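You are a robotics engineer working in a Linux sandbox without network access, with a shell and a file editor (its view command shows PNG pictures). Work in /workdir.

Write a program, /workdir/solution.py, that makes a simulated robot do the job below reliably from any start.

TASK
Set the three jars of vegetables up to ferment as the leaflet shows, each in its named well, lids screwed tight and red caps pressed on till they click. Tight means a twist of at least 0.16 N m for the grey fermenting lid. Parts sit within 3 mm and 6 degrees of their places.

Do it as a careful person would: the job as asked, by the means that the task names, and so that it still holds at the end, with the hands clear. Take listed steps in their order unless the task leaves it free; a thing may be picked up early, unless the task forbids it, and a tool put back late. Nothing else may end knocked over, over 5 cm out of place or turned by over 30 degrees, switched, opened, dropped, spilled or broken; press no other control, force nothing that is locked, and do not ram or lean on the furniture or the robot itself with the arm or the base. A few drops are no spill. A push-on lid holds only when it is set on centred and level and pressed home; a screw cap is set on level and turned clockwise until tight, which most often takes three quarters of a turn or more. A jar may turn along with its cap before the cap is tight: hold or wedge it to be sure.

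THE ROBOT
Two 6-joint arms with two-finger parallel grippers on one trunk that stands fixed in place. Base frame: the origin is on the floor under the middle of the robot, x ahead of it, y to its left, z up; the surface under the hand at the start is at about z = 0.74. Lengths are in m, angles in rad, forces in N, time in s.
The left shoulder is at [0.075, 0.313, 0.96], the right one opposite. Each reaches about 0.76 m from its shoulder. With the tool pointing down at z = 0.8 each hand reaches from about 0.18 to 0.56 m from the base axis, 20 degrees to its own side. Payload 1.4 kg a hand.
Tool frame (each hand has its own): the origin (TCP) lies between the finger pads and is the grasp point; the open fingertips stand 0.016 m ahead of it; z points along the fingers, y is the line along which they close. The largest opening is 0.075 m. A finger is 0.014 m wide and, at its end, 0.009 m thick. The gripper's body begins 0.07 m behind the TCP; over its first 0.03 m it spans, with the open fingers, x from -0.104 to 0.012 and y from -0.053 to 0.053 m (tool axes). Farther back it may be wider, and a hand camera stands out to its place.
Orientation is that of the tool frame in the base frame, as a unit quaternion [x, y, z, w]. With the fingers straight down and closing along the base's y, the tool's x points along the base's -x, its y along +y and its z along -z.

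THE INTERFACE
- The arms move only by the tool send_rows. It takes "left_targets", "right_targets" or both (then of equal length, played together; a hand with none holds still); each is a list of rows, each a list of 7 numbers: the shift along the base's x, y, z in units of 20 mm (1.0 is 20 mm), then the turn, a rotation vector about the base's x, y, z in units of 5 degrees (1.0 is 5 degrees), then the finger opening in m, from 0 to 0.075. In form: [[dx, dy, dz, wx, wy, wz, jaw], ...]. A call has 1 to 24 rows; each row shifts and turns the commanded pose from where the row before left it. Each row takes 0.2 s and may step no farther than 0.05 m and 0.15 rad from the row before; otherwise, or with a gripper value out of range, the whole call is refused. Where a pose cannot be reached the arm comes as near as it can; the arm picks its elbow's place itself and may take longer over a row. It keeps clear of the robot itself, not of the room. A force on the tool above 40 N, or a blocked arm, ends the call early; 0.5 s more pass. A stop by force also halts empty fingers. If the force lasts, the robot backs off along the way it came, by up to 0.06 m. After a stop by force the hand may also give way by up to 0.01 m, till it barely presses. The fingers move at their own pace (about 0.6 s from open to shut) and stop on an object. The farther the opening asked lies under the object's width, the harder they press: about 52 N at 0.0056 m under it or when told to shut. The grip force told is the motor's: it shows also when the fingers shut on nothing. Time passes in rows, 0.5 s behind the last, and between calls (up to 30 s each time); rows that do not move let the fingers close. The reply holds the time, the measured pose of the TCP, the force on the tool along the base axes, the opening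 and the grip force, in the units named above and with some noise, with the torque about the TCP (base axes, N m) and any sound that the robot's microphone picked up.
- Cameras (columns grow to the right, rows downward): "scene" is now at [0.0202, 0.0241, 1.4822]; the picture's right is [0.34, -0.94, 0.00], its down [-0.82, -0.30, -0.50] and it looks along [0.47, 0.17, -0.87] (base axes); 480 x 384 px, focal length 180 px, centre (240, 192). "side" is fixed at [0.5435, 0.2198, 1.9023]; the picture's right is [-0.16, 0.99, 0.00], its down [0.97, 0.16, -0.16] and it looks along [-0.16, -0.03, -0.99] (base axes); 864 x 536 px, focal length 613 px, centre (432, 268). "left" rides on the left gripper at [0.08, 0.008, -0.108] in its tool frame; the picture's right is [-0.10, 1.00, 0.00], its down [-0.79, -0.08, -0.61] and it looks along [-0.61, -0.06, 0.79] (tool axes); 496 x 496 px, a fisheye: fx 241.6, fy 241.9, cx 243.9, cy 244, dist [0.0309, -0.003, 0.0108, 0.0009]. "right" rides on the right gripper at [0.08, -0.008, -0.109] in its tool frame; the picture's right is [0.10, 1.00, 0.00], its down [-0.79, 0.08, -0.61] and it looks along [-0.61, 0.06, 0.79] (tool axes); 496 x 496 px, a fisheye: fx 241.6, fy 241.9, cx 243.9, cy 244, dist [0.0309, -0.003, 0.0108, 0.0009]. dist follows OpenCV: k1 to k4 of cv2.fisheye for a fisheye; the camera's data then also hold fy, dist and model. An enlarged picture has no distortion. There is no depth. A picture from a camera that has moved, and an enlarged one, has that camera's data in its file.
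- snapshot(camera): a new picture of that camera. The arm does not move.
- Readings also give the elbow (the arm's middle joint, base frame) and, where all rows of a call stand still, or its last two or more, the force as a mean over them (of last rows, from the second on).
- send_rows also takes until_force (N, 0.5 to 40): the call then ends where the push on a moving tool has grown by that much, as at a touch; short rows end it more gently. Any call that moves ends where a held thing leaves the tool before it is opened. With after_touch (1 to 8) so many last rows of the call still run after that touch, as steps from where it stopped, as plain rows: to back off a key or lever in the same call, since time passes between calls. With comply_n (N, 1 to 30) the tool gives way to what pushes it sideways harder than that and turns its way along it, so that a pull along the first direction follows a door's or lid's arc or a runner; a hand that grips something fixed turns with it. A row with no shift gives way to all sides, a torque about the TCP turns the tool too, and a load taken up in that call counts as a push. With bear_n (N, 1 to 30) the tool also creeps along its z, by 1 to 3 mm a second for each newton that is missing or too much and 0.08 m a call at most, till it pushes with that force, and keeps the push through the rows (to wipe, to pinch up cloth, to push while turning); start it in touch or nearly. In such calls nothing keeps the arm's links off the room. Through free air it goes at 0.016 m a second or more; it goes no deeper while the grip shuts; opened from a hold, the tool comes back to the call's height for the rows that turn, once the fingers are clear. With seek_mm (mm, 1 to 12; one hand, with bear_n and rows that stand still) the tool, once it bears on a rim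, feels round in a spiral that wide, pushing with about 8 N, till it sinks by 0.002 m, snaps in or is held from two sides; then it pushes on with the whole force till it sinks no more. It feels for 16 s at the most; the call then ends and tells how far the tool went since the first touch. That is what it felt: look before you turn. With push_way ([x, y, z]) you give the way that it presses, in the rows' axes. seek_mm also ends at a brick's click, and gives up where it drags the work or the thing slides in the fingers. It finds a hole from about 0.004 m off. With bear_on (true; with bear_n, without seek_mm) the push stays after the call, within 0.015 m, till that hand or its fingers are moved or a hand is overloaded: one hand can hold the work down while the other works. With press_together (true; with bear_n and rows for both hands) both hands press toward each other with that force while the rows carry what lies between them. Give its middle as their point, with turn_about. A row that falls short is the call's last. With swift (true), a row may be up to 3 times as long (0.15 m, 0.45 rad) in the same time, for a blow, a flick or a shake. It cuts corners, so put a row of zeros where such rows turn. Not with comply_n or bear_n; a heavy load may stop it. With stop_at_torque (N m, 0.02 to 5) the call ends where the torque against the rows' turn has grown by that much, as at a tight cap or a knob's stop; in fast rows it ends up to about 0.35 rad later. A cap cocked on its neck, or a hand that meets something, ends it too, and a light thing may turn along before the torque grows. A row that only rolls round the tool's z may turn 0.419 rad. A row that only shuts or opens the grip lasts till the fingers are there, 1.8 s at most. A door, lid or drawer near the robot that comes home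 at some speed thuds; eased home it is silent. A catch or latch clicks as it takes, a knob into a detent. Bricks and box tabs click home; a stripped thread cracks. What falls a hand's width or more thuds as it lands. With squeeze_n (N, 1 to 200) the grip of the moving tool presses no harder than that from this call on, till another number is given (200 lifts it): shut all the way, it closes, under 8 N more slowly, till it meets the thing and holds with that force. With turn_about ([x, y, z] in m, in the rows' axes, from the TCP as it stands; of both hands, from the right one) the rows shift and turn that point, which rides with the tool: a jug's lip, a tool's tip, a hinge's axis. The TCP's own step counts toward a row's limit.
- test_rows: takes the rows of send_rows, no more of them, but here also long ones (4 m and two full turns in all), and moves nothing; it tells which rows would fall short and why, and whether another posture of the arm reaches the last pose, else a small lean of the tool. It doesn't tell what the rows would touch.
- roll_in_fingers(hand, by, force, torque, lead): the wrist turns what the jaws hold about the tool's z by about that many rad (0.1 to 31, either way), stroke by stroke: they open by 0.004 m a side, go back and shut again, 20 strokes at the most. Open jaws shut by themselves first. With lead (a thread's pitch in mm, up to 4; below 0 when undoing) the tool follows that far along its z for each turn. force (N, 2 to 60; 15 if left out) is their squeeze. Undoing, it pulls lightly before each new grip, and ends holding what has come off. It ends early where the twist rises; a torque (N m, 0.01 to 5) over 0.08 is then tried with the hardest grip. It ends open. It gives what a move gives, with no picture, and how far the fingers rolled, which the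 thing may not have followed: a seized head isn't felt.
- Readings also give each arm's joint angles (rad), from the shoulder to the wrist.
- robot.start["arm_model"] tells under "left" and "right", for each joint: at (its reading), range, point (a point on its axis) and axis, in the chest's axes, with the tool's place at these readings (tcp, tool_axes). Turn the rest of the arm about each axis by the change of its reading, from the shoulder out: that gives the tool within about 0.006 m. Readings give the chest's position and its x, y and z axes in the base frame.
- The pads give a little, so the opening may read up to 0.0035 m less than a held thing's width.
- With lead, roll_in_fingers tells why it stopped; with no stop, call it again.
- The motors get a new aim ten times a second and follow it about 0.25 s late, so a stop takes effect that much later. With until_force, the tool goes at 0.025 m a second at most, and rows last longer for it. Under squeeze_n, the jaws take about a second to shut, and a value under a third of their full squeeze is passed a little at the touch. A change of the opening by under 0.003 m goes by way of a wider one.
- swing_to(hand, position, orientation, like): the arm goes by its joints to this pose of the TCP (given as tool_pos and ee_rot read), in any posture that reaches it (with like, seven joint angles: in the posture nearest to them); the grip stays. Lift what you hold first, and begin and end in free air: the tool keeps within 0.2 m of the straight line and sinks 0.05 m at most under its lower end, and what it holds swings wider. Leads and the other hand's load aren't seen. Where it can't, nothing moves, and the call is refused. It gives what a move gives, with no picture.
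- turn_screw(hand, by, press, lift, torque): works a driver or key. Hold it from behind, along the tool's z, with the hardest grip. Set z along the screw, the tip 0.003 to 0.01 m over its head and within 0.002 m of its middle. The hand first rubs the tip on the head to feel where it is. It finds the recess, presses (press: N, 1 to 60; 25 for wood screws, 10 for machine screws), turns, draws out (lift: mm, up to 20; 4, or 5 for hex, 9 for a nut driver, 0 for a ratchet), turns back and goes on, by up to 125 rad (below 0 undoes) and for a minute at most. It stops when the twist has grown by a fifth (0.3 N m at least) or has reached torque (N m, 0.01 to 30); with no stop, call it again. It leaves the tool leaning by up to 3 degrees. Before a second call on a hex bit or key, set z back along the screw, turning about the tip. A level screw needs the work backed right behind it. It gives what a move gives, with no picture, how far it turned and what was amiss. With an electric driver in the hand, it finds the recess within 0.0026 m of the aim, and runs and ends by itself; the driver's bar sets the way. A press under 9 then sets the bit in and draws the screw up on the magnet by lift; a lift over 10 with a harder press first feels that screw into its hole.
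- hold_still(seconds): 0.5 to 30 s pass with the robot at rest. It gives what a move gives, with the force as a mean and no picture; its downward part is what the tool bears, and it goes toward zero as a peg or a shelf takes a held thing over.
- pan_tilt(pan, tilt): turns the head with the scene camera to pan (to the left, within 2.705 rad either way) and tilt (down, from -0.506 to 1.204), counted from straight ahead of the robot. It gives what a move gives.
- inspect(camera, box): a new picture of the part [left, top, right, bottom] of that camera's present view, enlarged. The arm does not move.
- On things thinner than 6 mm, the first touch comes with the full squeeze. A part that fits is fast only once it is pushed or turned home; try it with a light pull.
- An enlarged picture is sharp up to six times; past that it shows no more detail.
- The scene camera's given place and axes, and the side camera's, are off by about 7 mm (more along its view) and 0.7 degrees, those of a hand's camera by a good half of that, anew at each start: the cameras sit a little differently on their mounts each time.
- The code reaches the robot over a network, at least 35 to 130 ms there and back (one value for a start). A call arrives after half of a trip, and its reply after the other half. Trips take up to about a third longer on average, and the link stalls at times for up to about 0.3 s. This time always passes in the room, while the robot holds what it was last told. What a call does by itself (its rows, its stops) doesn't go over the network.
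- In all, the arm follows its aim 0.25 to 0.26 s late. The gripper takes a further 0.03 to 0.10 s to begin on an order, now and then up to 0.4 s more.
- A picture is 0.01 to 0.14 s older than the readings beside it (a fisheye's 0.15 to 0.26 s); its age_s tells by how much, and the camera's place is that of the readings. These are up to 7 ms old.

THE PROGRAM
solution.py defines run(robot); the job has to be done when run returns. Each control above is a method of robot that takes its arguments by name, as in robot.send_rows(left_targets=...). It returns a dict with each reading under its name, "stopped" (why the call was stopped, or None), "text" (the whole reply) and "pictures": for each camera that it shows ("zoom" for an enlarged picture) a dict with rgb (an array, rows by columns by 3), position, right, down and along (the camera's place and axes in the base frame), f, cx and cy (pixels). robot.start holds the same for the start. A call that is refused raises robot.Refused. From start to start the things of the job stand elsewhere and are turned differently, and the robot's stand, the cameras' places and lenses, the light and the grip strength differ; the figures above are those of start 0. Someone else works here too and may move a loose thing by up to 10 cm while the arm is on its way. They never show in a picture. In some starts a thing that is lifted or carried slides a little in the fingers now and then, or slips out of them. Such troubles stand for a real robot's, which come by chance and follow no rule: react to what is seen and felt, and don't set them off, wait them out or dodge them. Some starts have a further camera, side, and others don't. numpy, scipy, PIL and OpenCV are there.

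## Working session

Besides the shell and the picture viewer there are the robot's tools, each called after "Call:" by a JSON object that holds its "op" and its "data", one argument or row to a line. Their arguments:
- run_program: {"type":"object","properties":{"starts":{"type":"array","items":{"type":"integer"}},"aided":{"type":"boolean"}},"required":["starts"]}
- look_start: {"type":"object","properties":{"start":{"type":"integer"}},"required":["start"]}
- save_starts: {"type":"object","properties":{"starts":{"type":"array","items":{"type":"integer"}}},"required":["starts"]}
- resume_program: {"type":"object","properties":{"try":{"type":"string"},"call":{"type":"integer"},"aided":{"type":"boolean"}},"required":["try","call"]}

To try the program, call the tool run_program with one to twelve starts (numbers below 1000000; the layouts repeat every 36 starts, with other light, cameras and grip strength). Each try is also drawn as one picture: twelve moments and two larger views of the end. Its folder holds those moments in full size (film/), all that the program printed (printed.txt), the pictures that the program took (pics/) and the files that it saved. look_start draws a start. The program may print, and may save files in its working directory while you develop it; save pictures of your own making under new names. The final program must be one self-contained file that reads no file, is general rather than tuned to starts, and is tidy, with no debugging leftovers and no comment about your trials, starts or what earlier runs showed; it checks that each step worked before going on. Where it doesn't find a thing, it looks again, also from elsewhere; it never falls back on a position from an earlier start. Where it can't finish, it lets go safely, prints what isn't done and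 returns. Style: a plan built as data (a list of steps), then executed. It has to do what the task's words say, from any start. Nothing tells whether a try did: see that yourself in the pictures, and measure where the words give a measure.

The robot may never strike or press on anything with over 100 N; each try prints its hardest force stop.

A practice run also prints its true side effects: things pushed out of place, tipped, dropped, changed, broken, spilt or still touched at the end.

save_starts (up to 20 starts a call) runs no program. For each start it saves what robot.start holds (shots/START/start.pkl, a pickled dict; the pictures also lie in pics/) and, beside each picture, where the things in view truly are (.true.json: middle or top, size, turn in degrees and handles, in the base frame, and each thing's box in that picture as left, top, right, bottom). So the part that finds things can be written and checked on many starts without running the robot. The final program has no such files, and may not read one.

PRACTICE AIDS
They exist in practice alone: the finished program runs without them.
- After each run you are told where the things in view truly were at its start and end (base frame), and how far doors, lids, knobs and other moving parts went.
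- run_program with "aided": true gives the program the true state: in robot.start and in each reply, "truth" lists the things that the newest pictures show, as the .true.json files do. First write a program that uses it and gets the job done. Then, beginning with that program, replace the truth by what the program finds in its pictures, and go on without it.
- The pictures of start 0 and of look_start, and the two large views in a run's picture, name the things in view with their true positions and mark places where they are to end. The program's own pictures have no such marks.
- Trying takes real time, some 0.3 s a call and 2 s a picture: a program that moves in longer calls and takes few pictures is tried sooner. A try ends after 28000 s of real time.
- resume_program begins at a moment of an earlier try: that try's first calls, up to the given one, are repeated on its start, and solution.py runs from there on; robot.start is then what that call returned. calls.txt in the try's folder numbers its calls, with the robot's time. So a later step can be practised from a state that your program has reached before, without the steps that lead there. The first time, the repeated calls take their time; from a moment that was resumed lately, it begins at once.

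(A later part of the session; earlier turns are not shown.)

Call:
{"op": "run_program", "data": {
  "starts": [19,20,22,25,12,9,15,21],
  "aided": true
}}

```text
start 19: the program ran to its end; ended at 1081 s after 636 calls; force stops 0; side effects: ferment block was pushed out of place; picture: runs/032_start19/film.png
truly, at the start (base frame, m): fermenting jar stand middle [0.349, 0.26, 0.754], turned -84.0 degrees; kraut jar middle [0.52, 0.509, 0.792], turned 72.0 degrees; stoneware weight middle [0.375, 0.587, 0.755], turned -23.0 degrees; clear airlock middle [0.33, -0.185, 0.774], turned 84.0 degrees; yellow airlock float middle [0.371, -0.102, 0.755], turned 37.0 degrees; beet jar middle [0.498, 0.646, 0.792], turned -60.0 degrees; stoneware weight middle [0.345, 0.513, 0.755], turned 164.0 degrees; clear airlock middle [0.571, -0.24, 0.774], turned 172.0 degrees; yellow airlock float middle [0.288, -0.115, 0.755], turned -151.0 degrees; carrot jar middle [0.67, 0.568, 0.792], turned -104.0 degrees; stoneware weight middle [0.262, 0.603, 0.755], turned 34.0 degrees; clear airlock middle [0.421, -0.12, 0.774], turned 177.0 degrees; yellow airlock float middle [0.317, -0.232, 0.755], turned -3.0 degrees; grey fermenting lid middle [0.479, 0.349, 0.754], turned 99.0 degrees; red airlock cap middle [0.342, -0.035, 0.746], turned 24.0 degrees; grey fermenting lid middle [0.46, 0.138, 0.754], turned -98.0 degrees
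truly, at the end (base frame, m): fermenting jar stand middle [0.349, 0.26, 0.754], turned -84.0 degrees; kraut jar middle [0.339, 0.358, 0.802], turned 36.0 degrees; stoneware weight middle [0.358, 0.161, 0.837], turned -115.0 degrees; clear airlock middle [0.348, 0.26, 0.889], turned 136.0 degrees; yellow airlock float middle [0.338, 0.357, 0.895], turned 94.0 degrees; beet jar middle [0.348, 0.26, 0.802], turned -135.0 degrees; stoneware weight middle [0.347, 0.26, 0.837], turned 99.0 degrees; clear airlock middle [0.358, 0.162, 0.889], turned -136.0 degrees; yellow airlock float middle [0.348, 0.259, 0.895], turned -99.0 degrees; carrot jar middle [0.359, 0.161, 0.802], turned -155.0 degrees; stoneware weight middle [0.337, 0.358, 0.837], turned -43.0 degrees; clear airlock middle [0.338, 0.358, 0.889], turned -129.0 degrees; yellow airlock float middle [0.358, 0.162, 0.895], turned 42.0 degrees; grey fermenting lid middle [0.339, 0.358, 0.856], turned 66.0 degrees; red airlock cap middle [0.338, 0.358, 0.92], turned 78.0 degrees; grey fermenting lid middle [0.348, 0.26, 0.856], turned -149.0 degrees
undone 0

start 20: the program ran to its end; ended at 876 s after 539 calls; force stops 0; side effects: none; picture: runs/032_start20/film.png
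truly, at the start (base frame, m): fermenting jar stand middle [0.389, 0.278, 0.754], turned -91.0 degrees; kraut jar middle [0.448, 0.72, 0.792], turned 97.0 degrees; stoneware weight middle [0.286, 0.509, 0.755], turned -5.0 degrees; clear airlock middle [0.612, -0.026, 0.774], turned -35.0 degrees; yellow airlock float middle [0.282, -0.186, 0.755], turned -18.0 degrees; beet jar middle [0.434, 0.599, 0.792], turned -13.0 degrees; stoneware weight middle [0.496, 0.496, 0.755], turned 164.0 degrees; clear airlock middle [0.344, -0.198, 0.774], turned -123.0 degrees; yellow airlock float middle [0.274, -0.13, 0.755], turned 102.0 degrees; carrot jar middle [0.365, 0.497, 0.792], turned -53.0 degrees; stoneware weight middle [0.326, 0.64, 0.755], turned -21.0 degrees; clear airlock middle [0.461, -0.152, 0.774], turned 169.0 degrees; yellow airlock float middle [0.271, 0.23, 0.755], turned -28.0 degrees; grey fermenting lid middle [0.513, 0.341, 0.754], turned -24.0 degrees; red airlock cap middle [0.513, 0.257, 0.746], turned 33.0 degrees; grey fermenting lid middle [0.492, 0.151, 0.754], turned 3.0 degrees
truly, at the end (base frame, m): fermenting jar stand middle [0.389, 0.278, 0.754], turned -92.0 degrees; kraut jar middle [0.391, 0.379, 0.802], turned 42.0 degrees; stoneware weight middle [0.388, 0.281, 0.837], turned -105.0 degrees; clear airlock middle [0.386, 0.178, 0.889], turned -5.0 degrees; yellow airlock float middle [0.387, 0.28, 0.895], turned 43.0 degrees; beet jar middle [0.388, 0.28, 0.802], turned -110.0 degrees; stoneware weight middle [0.391, 0.378, 0.837], turned 129.0 degrees; clear airlock middle [0.39, 0.379, 0.889], turned -50.0 degrees; yellow airlock float middle [0.391, 0.378, 0.895], turned 178.0 degrees; carrot jar middle [0.386, 0.178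, 0.802], turned -134.0 degrees; clear airlock middle [0.388, 0.28, 0.889], turned -147.0 degrees; yellow airlock float middle [0.387, 0.177, 0.895], turned 23.0 degrees; grey fermenting lid middle [0.386, 0.178, 0.856], turned -130.0 degrees; red airlock cap middle [0.386, 0.178, 0.92], turned 54.0 degrees; grey fermenting lid middle [0.388, 0.28, 0.856], turned -72.0 degrees; red airlock cap middle [0.39, 0.379, 0.92], turned -1.0 degrees
undone 0

start 22: the program ran to its end; ended at 1295 s after 787 calls; force stops 0; side effects: none; picture: runs/032_start22/film.png
truly, at the start (base frame, m): fermenting jar stand middle [0.369, 0.174, 0.754], turned 85.0 degrees; kraut jar middle [0.472, 0.453, 0.792], turned 85.0 degrees; stoneware weight middle [0.393, 0.596, 0.755], turned 25.0 degrees; clear airlock middle [0.659, -0.134, 0.757], turned -83.0 degrees; yellow airlock float middle [0.513, -0.3, 0.755], turned -106.0 degrees; beet jar middle [0.523, 0.35, 0.792], turned -93.0 degrees; stoneware weight middle [0.362, 0.444, 0.755], turned -108.0 degrees; clear airlock middle [0.372, -0.364, 0.774], turned 21.0 degrees; yellow airlock float middle [0.724, -0.216, 0.755], turned -76.0 degrees; carrot jar middle [0.519, 0.574, 0.792], turned -20.0 degrees; stoneware weight middle [0.574, 0.47, 0.755], turned 154.0 degrees; clear airlock middle [0.765, -0.154, 0.757], turned -123.0 degrees; yellow airlock float middle [0.583, 0.036, 0.755], turned -172.0 degrees; grey fermenting lid middle [0.523, 0.239, 0.754], turned 2.0 degrees; red airlock cap middle [0.436, -0.171, 0.746], turned -79.0 degrees; grey fermenting lid middle [0.495, 0.143, 0.754], turned -60.0 degrees
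truly, at the end (base frame, m): fermenting jar stand middle [0.369, 0.174, 0.754], turned 85.0 degrees; kraut jar middle [0.361, 0.076, 0.802], turned 7.0 degrees; stoneware weight middle [0.362, 0.077, 0.837], turned -72.0 degrees; clear airlock middle [0.369, 0.176, 0.889], turned -74.0 degrees; yellow airlock float middle [0.362, 0.077, 0.895], turned -53.0 degrees; beet jar middle [0.369, 0.176, 0.802], turned -142.0 degrees; stoneware weight middle [0.369, 0.176, 0.837], turned -177.0 degrees; clear airlock middle [0.361, 0.076, 0.889], turned 86.0 degrees; yellow airlock float middle [0.7, -0.258, 0.755], turned -86.0 degrees; carrot jar middle [0.38, 0.276, 0.802], turned -84.0 degrees; stoneware weight middle [0.379, 0.277, 0.837], turned 111.0 degrees; clear airlock middle [0.724, -0.188, 0.757], turned 33.0 degrees; yellow airlock float middle [0.368, 0.176, 0.895], turned -167.0 degrees; grey fermenting lid middle [0.38, 0.276, 0.856], turned 9.0 degrees; red airlock cap middle [0.361, 0.076, 0.92], turned -46.0 degrees; grey fermenting lid middle [0.369, 0.176, 0.856], turned -60.0 degrees
undone 3

start 25: the program ran to its end; ended at 1443 s after 836 calls; force stops 0; side effects: none; picture: runs/032_start25/film.png
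truly, at the start (base frame, m): fermenting jar stand middle [0.343, 0.306, 0.754], turned -92.0 degrees; kraut jar middle [0.483, 0.794, 0.792], turned 114.0 degrees; stoneware weight middle [0.358, 0.51, 0.755], turned -157.0 degrees; clear airlock middle [0.467, 0.042, 0.774], turned 70.0 degrees; yellow airlock float middle [0.679, 0.04, 0.755], turned 140.0 degrees; beet jar middle [0.342, 0.703, 0.792], turned 166.0 degrees; stoneware weight middle [0.574, 0.732, 0.755], turned 132.0 degrees; clear airlock middle [0.669, -0.02, 0.774], turned -85.0 degrees; yellow airlock float middle [0.295, -0.114, 0.755], turned -7.0 degrees; carrot jar middle [0.571, 0.619, 0.792], turned -89.0 degrees; stoneware weight middle [0.374, 0.58, 0.755], turned 104.0 degrees; clear airlock middle [0.351, -0.056, 0.774], turned -80.0 degrees; yellow airlock float middle [0.42, -0.152, 0.755], turned 98.0 degrees; grey fermenting lid middle [0.467, 0.44, 0.754], turned -179.0 degrees; red airlock cap middle [0.325, 0.07, 0.746], turned -2.0 degrees; grey fermenting lid middle [0.533, 0.349, 0.754], turned -93.0 degrees
truly, at the end (base frame, m): fermenting jar stand middle [0.343, 0.306, 0.754], turned -92.0 degrees; kraut jar middle [0.345, 0.405, 0.802], turned 66.0 degrees; stoneware weight middle [0.344, 0.406, 0.837], turned 162.0 degrees; clear airlock middle [0.343, 0.306, 0.889], turned 105.0 degrees; yellow airlock float middle [0.731, 0.073, 0.751], turned -105.0 degrees; beet jar middle [0.343, 0.306, 0.802], turned 85.0 degrees; stoneware weight middle [0.34, 0.207, 0.837], turned 47.0 degrees; clear airlock middle [0.737, -0.01, 0.757], turned -128.0 degrees; yellow airlock float middle [0.347, 0.404, 0.895], turned 74.0 degrees; carrot jar middle [0.341, 0.208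, 0.802], turned -167.0 degrees; stoneware weight middle [0.343, 0.307, 0.837], turned 36.0 degrees; clear airlock middle [0.345, 0.405, 0.889], turned -8.0 degrees; yellow airlock float middle [0.343, 0.306, 0.895], turned 151.0 degrees; grey fermenting lid middle [0.341, 0.208, 0.856], turned 87.0 degrees; red airlock cap middle [0.345, 0.405, 0.92], turned 60.0 degrees; grey fermenting lid middle [0.345, 0.405, 0.856], turned -104.0 degrees
undone 3

start 12: the program ran to its end; ended at 1096 s after 647 calls; force stops 0; side effects: none; picture: runs/032_start12/film.png
truly, at the start (base frame, m): fermenting jar stand middle [0.397, 0.183, 0.754], turned -69.0 degrees; kraut jar middle [0.678, 0.562, 0.792], turned 103.0 degrees; stoneware weight middle [0.433, 0.447, 0.755], turned -96.0 degrees; clear airlock middle [0.569, -0.011, 0.774], turned 93.0 degrees; yellow airlock float middle [0.347, -0.284, 0.755], turned -101.0 degrees; beet jar middle [0.505, 0.44, 0.792], turned -99.0 degrees; stoneware weight middle [0.487, 0.622, 0.755], turned -82.0 degrees; clear airlock middle [0.378, -0.128, 0.774], turned -175.0 degrees; yellow airlock float middle [0.558, 0.098, 0.755], turned -65.0 degrees; carrot jar middle [0.593, 0.394, 0.792], turned 1.0 degrees; stoneware weight middle [0.417, 0.382, 0.755], turned -176.0 degrees; clear airlock middle [0.44, -0.113, 0.774], turned 75.0 degrees; yellow airlock float middle [0.426, -0.236, 0.755], turned 113.0 degrees; grey fermenting lid middle [0.415, 0.541, 0.754], turned -113.0 degrees; red airlock cap middle [0.579, 0.197, 0.746], turned -160.0 degrees; grey fermenting lid middle [0.783, 0.373, 0.754], turned 28.0 degrees
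truly, at the end (base frame, m): fermenting jar stand middle [0.397, 0.183, 0.754], turned -69.0 degrees; kraut jar middle [0.361, 0.275, 0.802], turned 4.0 degrees; stoneware weight middle [0.361, 0.276, 0.837], turned -151.0 degrees; clear airlock middle [0.432, 0.088, 0.889], turned 79.0 degrees; yellow airlock float middle [0.432, 0.089, 0.895], turned -57.0 degrees; beet jar middle [0.395, 0.184, 0.802], turned 174.0 degrees; stoneware weight middle [0.431, 0.089, 0.837], turned -176.0 degrees; clear airlock middle [0.361, 0.276, 0.889], turned -134.0 degrees; yellow airlock float middle [0.361, 0.276, 0.895], turned -48.0 degrees; carrot jar middle [0.432, 0.088, 0.802], turned -65.0 degrees; stoneware weight middle [0.397, 0.184, 0.837], turned 107.0 degrees; clear airlock middle [0.395, 0.184, 0.889], turned 104.0 degrees; yellow airlock float middle [0.394, 0.184, 0.895], turned 148.0 degrees; grey fermenting lid middle [0.395, 0.184, 0.856], turned 143.0 degrees; red airlock cap middle [0.361, 0.276, 0.92], turned -153.0 degrees; grey fermenting lid middle [0.361, 0.275, 0.856], turned 20.0 degrees
undone 0

start 9: the program ran to its end; ended at 1115 s after 695 calls; force stops 0; side effects: none; picture: runs/032_start9/film.png
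truly, at the start (base frame, m): fermenting jar stand middle [0.482, 0.117, 0.754], turned -89.0 degrees; kraut jar middle [0.748, 0.387, 0.792], turned 84.0 degrees; stoneware weight middle [0.388, 0.282, 0.755], turned 90.0 degrees; clear airlock middle [0.607, 0.147, 0.774], turned -28.0 degrees; yellow airlock float middle [0.576, 0.096, 0.755], turned 84.0 degrees; beet jar middle [0.536, 0.366, 0.792], turned -84.0 degrees; stoneware weight middle [0.579, 0.275, 0.755], turned -59.0 degrees; clear airlock middle [0.797, -0.182, 0.774], turned -80.0 degrees; yellow airlock float middle [0.527, -0.22, 0.755], turned 117.0 degrees; carrot jar middle [0.632, 0.375, 0.792], turned 86.0 degrees; stoneware weight middle [0.419, 0.592, 0.755], turned -129.0 degrees; clear airlock middle [0.578, -0.399, 0.774], turned 151.0 degrees; yellow airlock float middle [0.392, -0.327, 0.755], turned 135.0 degrees; grey fermenting lid middle [0.518, 0.586, 0.754], turned 103.0 degrees; red airlock cap middle [0.733, -0.185, 0.746], turned 105.0 degrees; grey fermenting lid middle [0.476, -0.14, 0.754], turned -14.0 degrees
truly, at the end (base frame, m): fermenting jar stand middle [0.482, 0.117, 0.754], turned -89.0 degrees; kraut jar middle [0.48, 0.219, 0.802], turned 22.0 degrees; stoneware weight middle [0.48, 0.117, 0.837], turned 15.0 degrees; clear airlock middle [0.481, 0.219, 0.889], turned -30.0 degrees; yellow airlock float middle [0.48, 0.22, 0.895], turned 155.0 degrees; beet jar middle [0.481, 0.116, 0.802], turned -138.0 degrees; stoneware weight middle [0.48, 0.219, 0.837], turned -95.0 degrees; clear airlock middle [0.797, -0.182, 0.774], turned -80.0 degrees; yellow airlock float middle [0.527, -0.22, 0.755], turned 117.0 degrees; carrot jar middle [0.483, 0.016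, 0.802], turned -6.0 degrees; stoneware weight middle [0.484, 0.018, 0.837], turned 112.0 degrees; clear airlock middle [0.481, 0.116, 0.889], turned -153.0 degrees; yellow airlock float middle [0.482, 0.117, 0.895], turned -177.0 degrees; grey fermenting lid middle [0.48, 0.219, 0.856], turned 34.0 degrees; red airlock cap middle [0.481, 0.219, 0.92], turned 164.0 degrees; grey fermenting lid middle [0.481, 0.116, 0.856], turned -15.0 degrees
undone 3

start 15: the program ran to its end; ended at 1272 s after 766 calls; force stops 0; side effects: none; picture: runs/032_start15/film.png
truly, at the start (base frame, m): fermenting jar stand middle [0.424, 0.257, 0.754], turned -92.0 degrees; kraut jar middle [0.416, 0.545, 0.792], turned -159.0 degrees; stoneware weight middle [0.41, 0.467, 0.755], turned -93.0 degrees; clear airlock middle [0.697, -0.043, 0.774], turned -133.0 degrees; yellow airlock float middle [0.585, -0.177, 0.755], turned -121.0 degrees; beet jar middle [0.576, 0.465, 0.792], turned 150.0 degrees; stoneware weight middle [0.492, 0.527, 0.755], turned -2.0 degrees; clear airlock middle [0.713, -0.17, 0.774], turned -147.0 degrees; yellow airlock float middle [0.639, -0.129, 0.755], turned 24.0 degrees; carrot jar middle [0.763, 0.562, 0.792], turned -21.0 degrees; stoneware weight middle [0.452, 0.669, 0.755], turned -156.0 degrees; clear airlock middle [0.353, -0.008, 0.774], turned -138.0 degrees; yellow airlock float middle [0.398, 0.056, 0.755], turned -171.0 degrees; grey fermenting lid middle [0.557, 0.353, 0.754], turned -20.0 degrees; red airlock cap middle [0.33, 0.242, 0.746], turned 73.0 degrees; grey fermenting lid middle [0.53, 0.181, 0.754], turned -153.0 degrees
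truly, at the end (base frame, m): fermenting jar stand middle [0.423, 0.257, 0.754], turned -92.0 degrees; kraut jar middle [0.425, 0.356, 0.802], turned 127.0 degrees; stoneware weight middle [0.425, 0.356, 0.837], turned -157.0 degrees; clear airlock middle [0.418, 0.159, 0.889], turned -114.0 degrees; yellow airlock float middle [0.422, 0.259, 0.895], turned -97.0 degrees; beet jar middle [0.422, 0.258, 0.802], turned 81.0 degrees; stoneware weight middle [0.421, 0.259, 0.837], turned -80.0 degrees; clear airlock middle [0.422, 0.259, 0.889], turned -102.0 degrees; yellow airlock float middle [0.419, 0.159, 0.895], turned 58.0 degrees; carrot jar middle [0.419, 0.159, 0.802], turned -107.0 degrees; stoneware weight middle [0.418, 0.159, 0.837], turned 97.0 degrees; clear airlock middle [0.425, 0.355, 0.889], turned -84.0 degrees; yellow airlock float middle [0.426, 0.356, 0.895], turned -126.0 degrees; grey fermenting lid middle [0.422, 0.258, 0.856], turned -124.0 degrees; red airlock cap middle [0.422, 0.259, 0.92], turned -175.0 degrees; grey fermenting lid middle [0.419, 0.159, 0.856], turned 95.0 degrees
undone 0

start 21: the program ran to its end; ended at 923 s after 579 calls; force stops 0; side effects: none; picture: runs/032_start21/film.png
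truly, at the start (base frame, m): fermenting jar stand middle [0.442, 0.263, 0.754], turned -90.0 degrees; kraut jar middle [0.455, 0.489, 0.792], turned 110.0 degrees; stoneware weight middle [0.365, 0.467, 0.755], turned 14.0 degrees; clear airlock middle [0.507, -0.095, 0.774], turned 134.0 degrees; yellow airlock float middle [0.345, 0.262, 0.755], turned -44.0 degrees; beet jar middle [0.493, 0.609, 0.792], turned -41.0 degrees; stoneware weight middle [0.417, 0.765, 0.755], turned 171.0 degrees; clear airlock middle [0.524, 0.071, 0.774], turned 14.0 degrees; yellow airlock float middle [0.567, 0.291, 0.755], turned 25.0 degrees; carrot jar middle [0.725, 0.607, 0.792], turned -159.0 degrees; stoneware weight middle [0.577, 0.429, 0.755], turned -85.0 degrees; clear airlock middle [0.498, -0.257, 0.774], turned 82.0 degrees; yellow airlock float middle [0.399, -0.046, 0.755], turned 137.0 degrees; grey fermenting lid middle [0.391, 0.592, 0.754], turned -142.0 degrees; red airlock cap middle [0.346, 0.053, 0.746], turned -162.0 degrees; grey fermenting lid middle [0.444, 0.036, 0.754], turned -10.0 degrees
truly, at the end (base frame, m): fermenting jar stand middle [0.442, 0.263, 0.754], turned -90.0 degrees; kraut jar middle [0.441, 0.361, 0.802], turned 80.0 degrees; stoneware weight middle [0.439, 0.361, 0.837], turned -33.0 degrees; clear airlock middle [0.442, 0.264, 0.889], turned 170.0 degrees; yellow airlock float middle [0.443, 0.165, 0.895], turned -63.0 degrees; beet jar middle [0.442, 0.264, 0.802], turned -113.0 degrees; stoneware weight middle [0.443, 0.165, 0.837], turned 68.0 degrees; clear airlock middle [0.441, 0.361, 0.889], turned 49.0 degrees; yellow airlock float middle [0.444, 0.264, 0.895], turned 35.0 degrees; carrot jar middle [0.443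, 0.164, 0.802], turned 126.0 degrees; stoneware weight middle [0.441, 0.264, 0.837], turned -120.0 degrees; clear airlock middle [0.443, 0.164, 0.889], turned 132.0 degrees; yellow airlock float middle [0.441, 0.361, 0.895], turned -162.0 degrees; grey fermenting lid middle [0.441, 0.361, 0.856], turned 157.0 degrees; red airlock cap middle [0.442, 0.264, 0.92], turned -119.0 degrees; grey fermenting lid middle [0.442, 0.264, 0.856], turned -51.0 degrees
undone 0
```

```bash
cd /workdir/dev; python sm.py 032; grep -H "DRAG" ../runs/032_start*/log.txt | cut -c9-160
```

```text
== 032_start9
      LOSE weight [423.9 589.8 754.6]
   weight beet  try 0 call 163 | Moved('the weight is not where it was') at ['fit:2296', 'fetch:2285', 'pick:2044', 'reach_for:2033', 'check_loose:1975']
   weight beet  try 1 call 167 | Trouble('one weight is not where it was') at ['fit:2296', 'fetch:2285', 'pick:2044', 'reach_for:2033', 'check_loose:1979']
   weight carrot  try 0 call 206 | Moved('the weight does not rest as it seemed to') at ['fit:2296', 'fetch:2287', 'relocate:2067', 'hand_over:2134', 'pick:2044', 'reach_for:2033', 'check_loose:1969']
   airlock carrot  try 0 call 496 | Trouble('no airlock is within reach') at ['fit:2296', 'fetch:2288']
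   airlock carrot  try 1 call 507 | Trouble('no airlock is within reach') at ['fit:2296', 'fetch:2288']
   airlock carrot  try 2 call 515 | Trouble('no airlock is within reach') at ['fit:2296', 'fetch:2288']
   airlock carrot  try 3 call 523 | Trouble('no airlock is within reach') at ['fit:2296', 'fetch:2288']
   airlock carrot  try 4 call 531 | Trouble('no airlock is within reach') at ['fit:2296', 'fetch:2288']
   airlock carrot  try 5 call 539 | Trouble('no airlock is within reach') at ['fit:2296', 'fetch:2288']
   airlock carrot  try 6 call 547 | Trouble('no airlock is within reach') at ['fit:2296', 'fetch:2288']
   airlock carrot  try 7 call 555 | Trouble('no airlock is within reach') at ['fit:2296', 'fetch:2288']
   END beet jar est[-1.9 -1.8 0.9]
   END carrot weight est[1.8 -1.3 -3.0] true[1.0 2.0 35.0] t0
   UNDONE ['airlock for the carrot', 'float for the carrot', 'cap for the carrot'] calls 695 cpu 147 wall 1161
== 032_start12
   make room  try 0 call 14 | Moved('the lid has shifted') at ['make_room:2166', 'relocate:2069', 'pick:2044', 'reach_for:2033', 'check_loose:1981']
   make room  try 1 call 40 | Moved('the lid has shifted') at ['make_room:2166', 'relocate:2065', 'drag:2060', 'check_loose:1981']
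   END carrot weight est[-0.9 1.1 -3.6] true[-1.0 1.0 35.0] t0
   UNDONE [] calls 647 cpu 132 wall 1131
== 032_start15
   make room  try 0 call 13 | Hindered('the left arm did not get where it should') at ['make_room:2166', 'relocate:2069', 'pick:2044', 'reach_for:2027', 'go_over:1931', 'travel:1341', 'drive:1325']
   make room  try 1 call 31 | Hindered('the left arm did not get where it should') at ['make_room:2166', 'relocate:2069', 'pick:2044', 'reach_for:2027', 'go_over:1931', 'travel:1341', 'drive:1325']
   make room  try 2 call 48 | Hindered('the left arm did not get where it should') at ['make_room:2166', 'relocate:2069', 'pick:2044', 'reach_for:2027', 'go_over:1931', 'travel:1341', 'drive:1325']
   make room  try 3 call 65 | Hindered('the left arm did not get where it should') at ['make_room:2166', 'relocate:2069', 'pick:2044', 'reach_for:2027', 'go_over:1931', 'travel:1341', 'drive:1325']
   END carrot jar est[-1.3 1.7 0.9] | weight est[0.2 0.5 -3.3] true[-1.0 0.0 35.0] t0
   UNDONE [] calls 766 cpu 145 wall 1302
== 032_start19
   make room  try 0 call 14 | Moved('the cap has shifted') at ['make_room:2166', 'relocate:2065', 'drag:2060', 'check_loose:1981']
      LOSE lid [424.8 -34.8 753.9]
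   lid kraut  try 0 call 196 | Moved('the lid is not where it was') at ['fit:2296', 'fetch:2285', 'pick:2044', 'reach_for:2033', 'check_loose:1975']
   UNDONE [] calls 636 cpu 115 wall 1042
== 032_start20
   END kraut jar est[-1.1 1.8 0.8]
   END beet jar est[-1.4 1.8 0.8]
   UNDONE [] calls 539 cpu 93 wall 803
== 032_start21
   END carrot jar est[2.2 1.5 0.8]
   UNDONE [] calls 579 cpu 101 wall 842
== 032_start22
      SURVEY missing ['airlock', 'airlock']
   make room  try 0 call 61 | Moved('the airlock has shifted') at ['make_room:2166', 'relocate:2065', 'drag:2060', 'check_loose:1981']
   make room  try 1 call 79 | Moved('the airlock has shifted') at ['make_room:2166', 'relocate:2065', 'drag:2060', 'check_loose:1981']
   make room  try 2 call 96 | Moved('the airlock has shifted') at ['make_room:2166', 'relocate:2065', 'drag:2060', 'check_loose:1981']
      LOSE airlock [701.0 -247.2 757.3]
   make room  try 3 call 112 | Trouble('the airlock is not where it was') at ['make_room:2166', 'relocate:2065', 'drag:2060', 'check_loose:1975']
      LOSE float [722.4 -221.6 755.0]
      SURVEY missing ['airlock']
   make room  try 4 call 145 | Moved('the airlock has shifted') at ['make_room:2166', 'relocate:2065', 'drag:2060', 'check_loose:1981']
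   make room  try 5 call 162 | Moved('the airlock has shifted') at ['make_room:2166', 'relocate:2065', 'drag:2060', 'check_loose:1981']
      LOSE weight [382.7 592.7 754.6]
   weight kraut  try 0 call 259 | Moved('the weight is not where it was') at ['fit:2296', 'fetch:2285', 'pick:2044', 'reach_for:2033', 'check_loose:1975']
   lid kraut  try 0 call 326 | Trouble('one airlock is not where it was') at ['fit:2296', 'fetch:2285', 'pick:2044', 'reach_for:2033', 'check_loose:1979']
   airlock carrot  try 0 call 583 | Trouble('no airlock is within reach') at ['fit:2296', 'fetch:2288']
   airlock carrot  try 1 call 593 | Trouble('no airlock is within reach') at ['fit:2296', 'fetch:2288']
   airlock carrot  try 2 call 601 | Trouble('no airlock is within reach') at ['fit:2296', 'fetch:2288']
   airlock carrot  try 3 call 609 | Trouble('no airlock is within reach') at ['fit:2296', 'fetch:2288']
   airlock carrot  try 4 call 617 | Trouble('no airlock is within reach') at ['fit:2296', 'fetch:2288']
   airlock carrot  try 5 call 625 | Trouble('no airlock is within reach') at ['fit:2296', 'fetch:2288']
   airlock carrot  try 6 call 633 | Trouble('no airlock is within reach') at ['fit:2296', 'fetch:2288']
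   airlock carrot  try 7 call 641 | Trouble('no airlock is within reach') at ['fit:2296', 'fetch:2288']
   END kraut jar est[2.0 1.9 1.1]
   END carrot jar est[2.0 2.5 0.3]
   UNDONE ['airlock for the carrot', 'float for the carrot', 'cap for the carrot'] calls 787 cpu 244 wall 1400
== 032_start25
   make room  try 0 call 327 | Hindered('the fingers shut to 0.0000 m on the float') at ['make_room:2166', 'relocate:2069', 'pick:2045', 'take_up:2078']
      LOSE float [678.6 36.2 754.9]
   make room  try 1 call 349 | Hindered('the fingers shut to 0.0003 m on the float') at ['make_room:2166', 'relocate:2069', 'pick:2045', 'take_up:2078']
      LOSE float [715.6 28.6 755.0]
   airlock kraut  try 0 call 370 | Trouble('one airlock is not where it was') at ['fit:2296', 'fetch:2285', 'pick:2044', 'reach_for:2033', 'check_loose:1979']
      LOSE airlock [703.5 -27.0 774.0]
   airlock carrot  try 0 call 438 | Trouble('the airlock is not where it was') at ['fit:2296', 'fetch:2287', 'relocate:2069', 'pick:2044', 'reach_for:2033', 'check_loose:1975']
      SURVEY missing ['airlock']
   airlock carrot  try 1 call 465 | Trouble('one float is not where it was') at ['fit:2296', 'fetch:2287', 'relocate:2065', 'drag:2051', 'reach_for:2033', 'check_loose:1979']
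      LOSE airlock [618.4 -23.9 757.1]
   airlock carrot  try 2 call 487 | Trouble('the airlock is not where it was') at ['fit:2296', 'fetch:2287', 'relocate:2065', 'drag:2060', 'check_loose:1975']
      SURVEY missing ['airlock']
      LOSE airlock [617.1 -26.6 757.1]
   airlock carrot  try 3 call 524 | Trouble('the airlock is not where it was') at ['fit:2296', 'fetch:2287', 'relocate:2065', 'drag:2060', 'check_loose:1975']
      SURVEY missing ['airlock']
      LOSE airlock [622.9 -16.6 757.0]
   airlock carrot  try 4 call 562 | Trouble('the airlock is not where it was') at ['fit:2296', 'fetch:2287', 'relocate:2065', 'drag:2060', 'check_loose:1975']
      SURVEY missing ['airlock']
      LOSE airlock [628.5 -6.4 757.1]
   airlock carrot  try 5 call 600 | Trouble('the airlock is not where it was') at ['fit:2296', 'fetch:2287', 'relocate:2065', 'drag:2060', 'check_loose:1975']
      SURVEY missing ['airlock']
      LOSE airlock [635.5 -15.3 757.1]
   airlock carrot  try 6 call 639 | Trouble('the airlock is not where it was') at ['fit:2296', 'fetch:2287', 'relocate:2065', 'drag:2060', 'check_loose:1975']
      SURVEY missing ['airlock']
      LOSE airlock [646.8 -62.5 757.1]
   airlock carrot  try 7 call 677 | Trouble('the airlock is not where it was') at ['fit:2296', 'fetch:2287', 'relocate:2065', 'drag:2060', 'check_loose:1975']
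      SURVEY missing ['airlock']
   END kraut float est[2.1 -0.1 0.5] true[2.0 -1.0 6.0] t2
   END carrot jar est[1.7 1.4 0.9]
   UNDONE ['airlock for the carrot', 'float for the carrot', 'cap for the carrot'] calls 836 cpu 206 wall 1408
032_start12/log.txt:DRAG lid left at[787.3 366.6 753.9] cost 9.28 way [-24.9 -2.3 0.0]
032_start12/log.txt:DRAGGED to [758.8 367.9 753.9]
032_start12/log.txt:DRAG lid left at[776.1 363.0 753.9] cost 7.34 way [-24.9 -2.2 0.0]
032_start19/log.txt:DRAG cap right at[728.6 -29.4 746.0] cost 5.55 way [-68.2 -73.2 0.0]
032_start22/log.txt:DRAG airlock right at[766.2 -159.1 757.2] cost 7.06 way [-24.5 -4.9 0.0]
032_start22/log.txt:DRAG airlock right at[770.3 -152.8 757.3] cost 7.39 way [-24.5 -5.1 0.0]
032_start22/log.txt:DRAG airlock right at[757.9 -154.6 757.2] cost 6.91 way [-24.5 -5.1 0.0]
032_start22/log.txt:DRAG airlock right at[748.8 -159.1 757.3] cost 6.50 way [-47.6 -87.9 0.0]
032_start22/log.txt:DRAG airlock right at[739.5 -179.2 757.3] cost 5.25 way [-73.8 -13.1 0.0]
032_start22/log.txt:DRAG airlock right at[728.2 -190.9 757.3] cost 4.89 way [-74.0 -12.1 0.0]
032_start25/log.txt:DRAG airlock right at[719.0 -27.6 757.1] cost 4.81 way [-99.9 4.4 0.0]
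032_start25/log.txt:DRAG airlock right at[718.3 -28.6 757.1] cost 4.81 way [-99.9 4.5 0.0]
032_start25/log.txt:DRAG airlock right at[717.0 -31.5 757.1] cost 4.82 way [-99.9 4.8 0.0]
032_start25/log.txt:DRAG airlock right at[722.8 -20.4 757.0] cost 4.64 way [-99.9 3.7 0.0]
032_start25/log.txt:DRAG airlock right at[728.4 -9.4 757.1] cost 4.96 way [-100.0 2.6 0.0]
032_start25/log.txt:DRAG airlock right at[735.4 -19.7 757.1] cost 5.03 way [-99.9 4.3 0.0]
032_start25/log.txt:DRAG airlock right at[739.6 -25.6 757.1] cost 5.14 way [-92.7 -37.4 0.0]
```

```bash
cd /workdir/runs; sed -n 1,75p 032_start19/log.txt | cut -c1-220
```

```text
STEP look round  try 0 call 0 cpu 0 wall 0
  drv 1 l n16 at[99.3 619.9 1019.7] miss[-0.7 -0.1 -0.3] F[0.2 -2.7 -1.5] Tz -0.02 w 75.3  
  drv 3 r n24 at[100.2 -620.4 1021.3] miss[0.2 -0.4 1.3] F[0.4 -2.2 1.6] Tz -0.05 w 75.0  
  look 7  
  FOUND leaflet [591.3 247.9 872.6] lean 0 [0.0 -0.0 1.0] share 1.00 None
  FOUND stand [347.9 250.4 754.0] lean 0 [-0.0 -0.0 1.0] share 0.97 [-1.1 -9.6 -0.0]
  FOUND rack [533.5 -103.0 748.5] lean 0 [-0.0 -0.0 1.0] share 1.00 None
  look 14 rac:1.00[-3.6 0.0 4.7] 
  look 14 lea:0.98[-2.7 -1.7 0.2] sta:0.90 rac:1.00 wel:0.99 wel:1.00 wel:0.98 
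  look 14 lea:1.00 sta:0.98 wel:0.99 
  look 14 lea:0.96 rac:1.00[-2.5 0.1 4.2] 
  look 14 lea:0.97 sta:0.99 rac:1.00 
  look 14 lea:1.00 
  FOUND jar [513.1 502.2 792.4] lean 0 [-0.0 0.0 1.0] share 0.79 [-6.9 -6.8 0.4]
  FOUND jar [490.2 638.9 792.4] lean 0 [0.0 0.0 1.0] share 0.83 [-7.8 -7.1 0.4]
  FOUND jar [662.8 562.4 792.4] lean 0 [-0.0 0.0 1.0] share 0.73 [-7.2 -5.6 0.4]
  FOUND cap [596.7 -120.3 746.0] lean 0 [0.0 0.0 1.0] share 1.00 None
  FOUND cap [340.5 -43.5 746.0] lean 0 [0.0 0.0 1.0] share 0.98 [-1.5 -8.5 -0.0]
  FOUND cap [728.5 -29.5 746.0] lean 0 [0.0 -0.0 1.0] share 0.95 None
  FOUND float [370.0 -111.2 755.0] lean 0 [0.0 0.0 1.0] share 1.00 [-1.0 -9.2 0.0]
  FOUND float [287.3 -125.0 755.0] lean 0 [0.0 0.0 1.0] share 1.00 [-0.7 -10.0 -0.0]
  FOUND float [317.1 -243.1 755.0] lean 0 [0.0 0.0 1.0] share 1.00 [0.1 -11.1 -0.0]
  FOUND weight [339.0 505.9 754.6] lean 0 [-0.0 0.0 1.0] share 0.81 [-6.0 -7.1 -0.4]
  FOUND weight [254.4 595.7 754.6] lean 0 [-0.0 -0.0 1.0] share 0.72 [-7.6 -7.3 -0.4]
  FOUND weight [367.5 578.9 754.6] lean 0 [-0.0 0.0 1.0] share 0.68 [-7.5 -8.1 -0.4]
  FOUND lid [428.5 -35.6 753.9] lean 0 [0.0 0.0 1.0] share 0.97 None
  FOUND lid [474.1 342.1 753.9] lean 0 [0.0 0.0 1.0] share 0.96 [-4.9 -6.9 -0.1]
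  FOUND lid [457.7 130.9 753.9] lean 0 [0.0 0.0 1.0] share 0.95 [-2.3 -7.1 -0.1]
  FOUND airlock [420.8 -128.4 774.0] lean 0 [0.0 0.0 1.0] share 0.86 [-0.2 -8.4 -0.0]
  FOUND airlock [572.9 -248.2 774.0] lean 0 [0.0 0.0 1.0] share 0.83 [1.9 -8.2 0.0]
  FOUND airlock [329.8 -194.8 774.0] lean 0 [0.0 0.0 1.0] share 0.81 [-0.2 -9.8 0.0]
  SURVEY missing []
STEP make room  try 0 call 14 cpu 6 wall 19
DRAG cap right at[728.6 -29.4 746.0] cost 5.55 way [-68.2 -73.2 0.0]
  drv 16 r n24 at[392.0 -58.6 937.4] miss[-3.1 0.9 -1.8] F[-1.5 -0.7 0.0] Tz 0.01 w 75.0  
  look 18 sta:0.92 flo:0.97 flo:0.90 cap:0.85 lid:0.82 cap:0.91 wel:0.99 wel:1.00 air:0.60 air:0.70 air:0.73 
  drv 20 r n29 at[708.5 -37.5 901.4] miss[0.8 -2.1 -0.8] F[-5.0 -1.4 0.6] Tz -0.04 w 0.0  
  look 21 cap:0.98 
  drv 22 r n6 at[706.0 -36.1 800.1] miss[-1.1 -0.9 -2.2] F[-3.4 -1.1 2.1] Tz -0.00 w 0.0  
  look 23 cap:0.99 
  look 24 cap:0.91[-2.5 -0.5 -0.0] 
  drv 25 r n6 at[705.9 -34.3 768.2] miss[1.8 1.9 4.2] F[-3.5 -2.0 1.7] Tz 0.03 w 0.0  
  look 26 cap:0.91[1.4 1.1 0.0] 
  drv 27 r n2 at[707.2 -33.4 766.8] miss[2.8 1.9 5.0] F[-5.3 -1.6 2.8] Tz -0.02 w 0.0  
  drv 28 r n2 at[707.9 -35.2 768.2] miss[3.4 0.1 6.5] F[4.6 1.9 0.7] Tz 0.02 w 0.0  
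  drv 29 r n2 at[706.4 -34.7 767.3] miss[1.9 0.7 5.7] F[2.8 0.4 1.6] Tz 0.02 w 0.0  
  drv 30 r n3 at[706.1 -35.0 766.1] miss[-0.4 -0.4 -1.1] F[2.0 1.1 3.8] Tz -0.01 w 0.0 p3 
  drv 33 r n49 at[642.5 -107.5 765.4] miss[-1.1 2.0 -1.9] F[0.7 0.5 2.6] Tz -0.09 w 0.0 p3 
  drv 34 r n3 at[643.7 -108.5 766.9] miss[0.1 1.0 -0.4] F[-0.2 0.2 0.0] Tz 0.03 w 0.0 p0 
  drv 35 r n6 at[643.7 -108.7 806.3] miss[0.0 -0.2 -0.6] F[2.2 1.2 -2.9] Tz -0.01 w 0.0  
  look 36 cap:0.99[-3.8 -2.0 2.7] cap:1.00[18.6 15.7 -0.6] 
  look 37 cap:0.91[-0.9 -0.0 0.7] 
  RESTS 38 cap False now 156@0/0.91 | -16@90/0.18 80@180/0.44 157@0/0.91 true tilt None
TROUBLE Moved('the cap has shifted') at ['make_room:2166', 'relocate:2065', 'drag:2060', 'check_loose:1981']
PRINT make room: the cap has shifted
STEP make room  try 1 call 38 cpu 11 wall 62
STEP jar for the kraut  try 0 call 38 cpu 15 wall 67
PICK jar left at[510.7 503.7 792.5] cost 0.01 tilt 15 short 0 place False
  drv 40 r n47 at[103.1 -620.1 1022.5] miss[0.5 -0.6 1.7] F[0.2 -1.7 0.0] Tz 0.02 w 0.0  
  drv 41 l n19 at[472.9 486.2 979.1] miss[1.4 0.1 -0.5] F[0.4 1.1 1.1] Tz -0.02 w 75.3  
  look 43 wei:0.62[-3.4 -1.0 3.6] wei:0.74[1.2 1.9 -2.8] lid:0.73 jar:0.54 jar:0.66[1.0 0.9 -4.5] jar:0.59 
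  drv 44 l n6 at[509.5 501.1 879.6] miss[-0.0 -2.6 -0.0] F[-2.8 -0.8 0.0] Tz 0.04 w 75.3  
  look 45 lid:0.82 jar:0.61 jar:0.62 jar:0.70 
  look 46 jar:0.78[-1.0 -0.8 1.0]  jar-true[-7.7 -4.9 0.6] lean 0.2/0
  drv 47 l n2 at[510.6 503.2 881.2] miss[1.0 0.3 1.5] F[2.5 0.6 0.9] Tz 0.01 w 75.3  
  drv 48 l n9 at[509.1 505.1 827.1] miss[-0.5 2.0 0.4] F[-2.2 -1.4 1.1] Tz 0.04 w 75.3  
  look 49 jar:0.79[-1.4 1.3 0.3]  jar-true[-7.9 -4.7 0.7] lean 0.2/0
  drv 50 l n1 at[510.9 504.0 825.6] miss[1.4 0.7 0.8] F[-0.7 -0.1 0.9] Tz 0.05 w 75.3  
  drv 51 l n1 at[511.4 504.8 826.5] miss[1.9 1.5 1.7] F[0.0 -0.5 -0.6] Tz 0.01 w 75.3  
  drv 52 l n1 at[512.3 505.0 827.3] miss[2.9 1.7 2.5] F[-3.9 -1.7 -0.8] Tz 0.01 w 75.3  
  grip 53 (0.0,) -> 57.5 f 53.2 moved[0.8 -0.4 0.5]
  drv 54 l n5 at[513.4 504.9 849.2] miss[0.3 0.2 -3.6] F[-0.2 -0.2 -3.6] Tz 0.01 w 57.5  
  drv 56 l n24 at[331.4 354.9 880.0] miss[-1.1 1.4 -0.5] F[2.5 1.0 -1.9] Tz -0.01 w 57.5  
  look 57 sta:0.84 wei:0.80 lid:0.60 wei:0.62 wei:0.77 lid:0.78 jar:0.61 wel:0.78 wel:1.00 wel:0.97 
  look 58 wel:0.87[0.0 0.1 -0.0] jar:0.76[-0.8 -0.4 0.6]  jar*-true[-7.3 -5.3 0.8] lean 0.4/0
```

View /workdir/runs/032_start19/film.png

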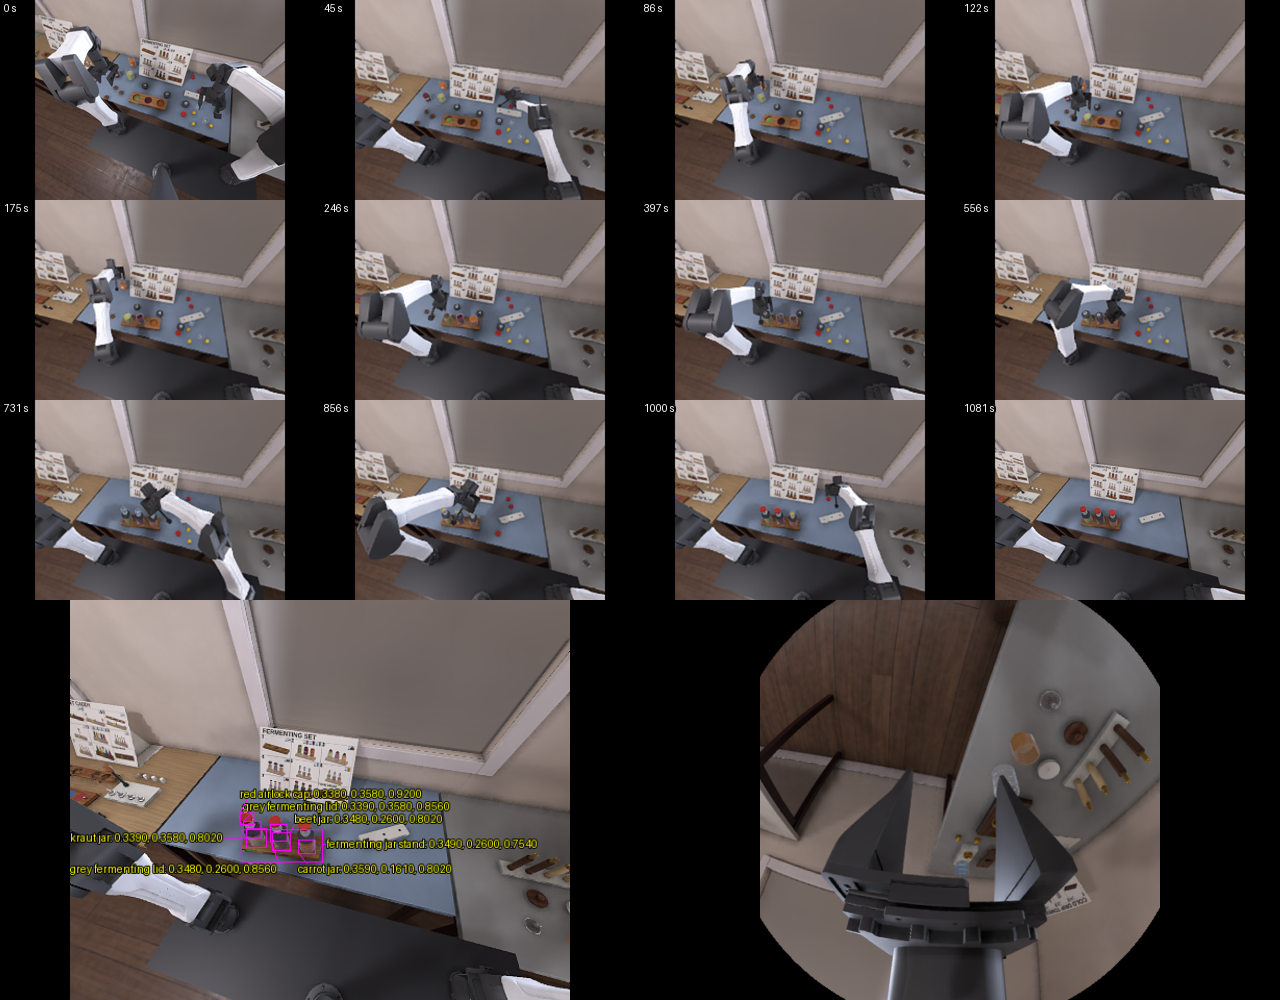

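```bash
cd /workdir/runs; grep -n "rac" 032_start19/log.txt | grep -o "look [0-9]*\|rac:[^ ]*\( [-0-9. ]*\]\)\?\|LOSE.*\|FOUND.*" | tr '\n' ' ' | cut -c1-3000; ls 032_start19/film; cat /workdir/dev/z1.py
```

```text
FOUND rack [533.5 -103.0 748.5] lean 0 [-0.0 -0.0 1.0] share 1.00 None look 14 rac:1.00[-3.6 0.0 4.7] look 14 rac:1.00 look 14 rac:1.00[-2.5 0.1 4.2] look 14 rac:1.00 look 630 rac:none look 636 rac:1.00[-28.6 -46.0 0.4] look 636 rac:1.00[-3.6 -1.1 0.4] 
00_0s.png
01_45s.png
02_86s.png
03_122s.png
04_175s.png
05_246s.png
06_397s.png
07_556s.png
08_731s.png
09_856s.png
10_1000s.png
11_1081s.png
from rp import *
import sys
out=sys.argv[1];fs=[];lab=[];C={}
for a in sys.argv[4:]:
    r,s,ns=a.split(':');run=f'{r}_start{s}'
    if run not in C: C[run]=picfiles(run)
    for n in ns.split(','):
        ov=n.endswith('o');n=int(n.rstrip('o'));fs.append(rundir(run)+f'/ov/{n:04d}.jpg' if ov else C[run][min(C[run],key=lambda k:abs(k-n))]);lab.append(f'{s}:{n}')
montage(fs,out,int(sys.argv[2]),float(sys.argv[3]),lab)
```

```bash
cd /workdir/runs/032_start19/film; python - <<'E'
import cv2,glob,numpy as np
fs=sorted(glob.glob('*.png'));ims=[cv2.imread(f) for f in fs];print(ims[0].shape)
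h,w=ims[0].shape[:2]
cr=[cv2.resize(i[int(h*.38):int(h*.75),int(w*.5):int(w*.9)],None,fx=2.2,fy=2.2,interpolation=cv2.INTER_CUBIC) for i in ims[1:]]
for c,f in zip(cr,fs[1:]): cv2.putText(c,f,(5,15),0,.5,(0,255,0))
cr.append(cr[0]*0)
cv2.imwrite('/tmp/a.png',np.vstack([np.hstack(cr[i:i+3]) for i in range(0,12,3)]))
E
grep -n "STEP\|PICK" ../log.txt | cut -c1-150
```

```text
(400, 640, 3)
1:STEP look round  try 0 call 0 cpu 0 wall 0
33:STEP make room  try 0 call 14 cpu 6 wall 19
56:STEP make room  try 1 call 38 cpu 11 wall 62
57:STEP jar for the kraut  try 0 call 38 cpu 15 wall 67
58:PICK jar left at[510.7 503.7 792.5] cost 0.01 tilt 15 short 0 place False
90:STEP jar for the beet  try 0 call 72 cpu 20 wall 111
91:PICK jar left at[489.6 641.7 792.3] cost 0.12 tilt 25 short 0 place False
117:STEP jar for the carrot  try 0 call 99 cpu 24 wall 148
118:PICK jar left at[663.1 564.4 792.3] cost 1.21 tilt 50 short 0 place False
143:STEP weight for the kraut  try 0 call 125 cpu 27 wall 187
144:PICK weight left at[253.4 597.6 754.6] cost 0.16 tilt 15 short 0 place False
168:STEP weight for the beet  try 0 call 149 cpu 30 wall 214
169:PICK weight left at[338.0 507.1 754.7] cost 0.16 tilt 15 short 0 place False
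193:STEP weight for the carrot  try 0 call 172 cpu 34 wall 245
194:PICK weight left at[367.1 580.7 754.5] cost 0.16 tilt 15 short 0 place False
219:STEP lid for the kraut  try 0 call 196 cpu 38 wall 276
220:PICK lid left at[424.9 -34.9 753.9] cost 0.09 tilt 15 short 0 place False
229:STEP lid for the kraut  try 1 call 200 cpu 47 wall 294
230:PICK lid left at[472.8 342.9 753.8] cost 0.11 tilt 10 short 0 place False
274:STEP lid for the beet  try 0 call 245 cpu 53 wall 379
275:PICK lid left at[454.8 131.6 754.0] cost 0.12 tilt 15 short 0 place False
324:STEP lid for the carrot  try 0 call 296 cpu 59 wall 458
325:PICK lid left at[378.1 -52.4 753.8] cost 0.24 tilt 15 short 0 place False
374:STEP make room  try 0 call 347 cpu 67 wall 541
375:STEP airlock for the kraut  try 0 call 347 cpu 70 wall 545
376:PICK airlock left at[416.3 -127.2 774.1] cost 0.42 tilt 25 short 0 place False
400:STEP airlock for the beet  try 0 call 371 cpu 73 wall 583
401:PICK airlock left at[325.2 -192.8 774.0] cost 0.42 tilt 25 short 0 place False
427:STEP airlock for the carrot  try 0 call 398 cpu 77 wall 620
428:PICK airlock right at[567.5 -246.9 774.0] cost 1.25 tilt 30 short 0 place False
456:STEP float for the kraut  try 0 call 427 cpu 80 wall 656
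457:PICK float left at[365.3 -110.3 755.0] cost 0.13 tilt 15 short 0 place False
484:STEP float for the beet  try 0 call 456 cpu 83 wall 692
485:PICK float left at[282.6 -123.0 755.0] cost 0.13 tilt 15 short 0 place False
508:STEP float for the carrot  try 0 call 480 cpu 86 wall 723
509:PICK float left at[311.5 -240.7 754.9] cost 0.52 tilt 30 short 0 place False
531:STEP cap for the kraut  try 0 call 503 cpu 90 wall 756
532:PICK cap left at[327.8 -41.3 745.4] cost 0.06 tilt 15 short 0 place False
558:STEP cap for the beet  try 0 call 528 cpu 93 wall 797
559:PICK cap right at[591.5 -120.1 745.9] cost 1.12 tilt 20 short 0 place ('[359.8 -0.4 740.0]', '[0.0 0.0 1.0]')
580:PICK cap left at[361.5 0.9 746.1] cost 0.03 tilt 15 short 0 place False
605:STEP cap for the carrot  try 0 call 576 cpu 101 wall 881
606:PICK cap right at[675.1 -90.7 745.9] cost 1.58 tilt 40 short 0 place ('[299.8 -0.4 740.0]', '[0.0 0.0 1.0]')
629:PICK cap left at[298.6 0.7 746.0] cost 0.03 tilt 15 short 0 place False
656:STEP look round  try 0 call 627 cpu 111 wall 1023
```

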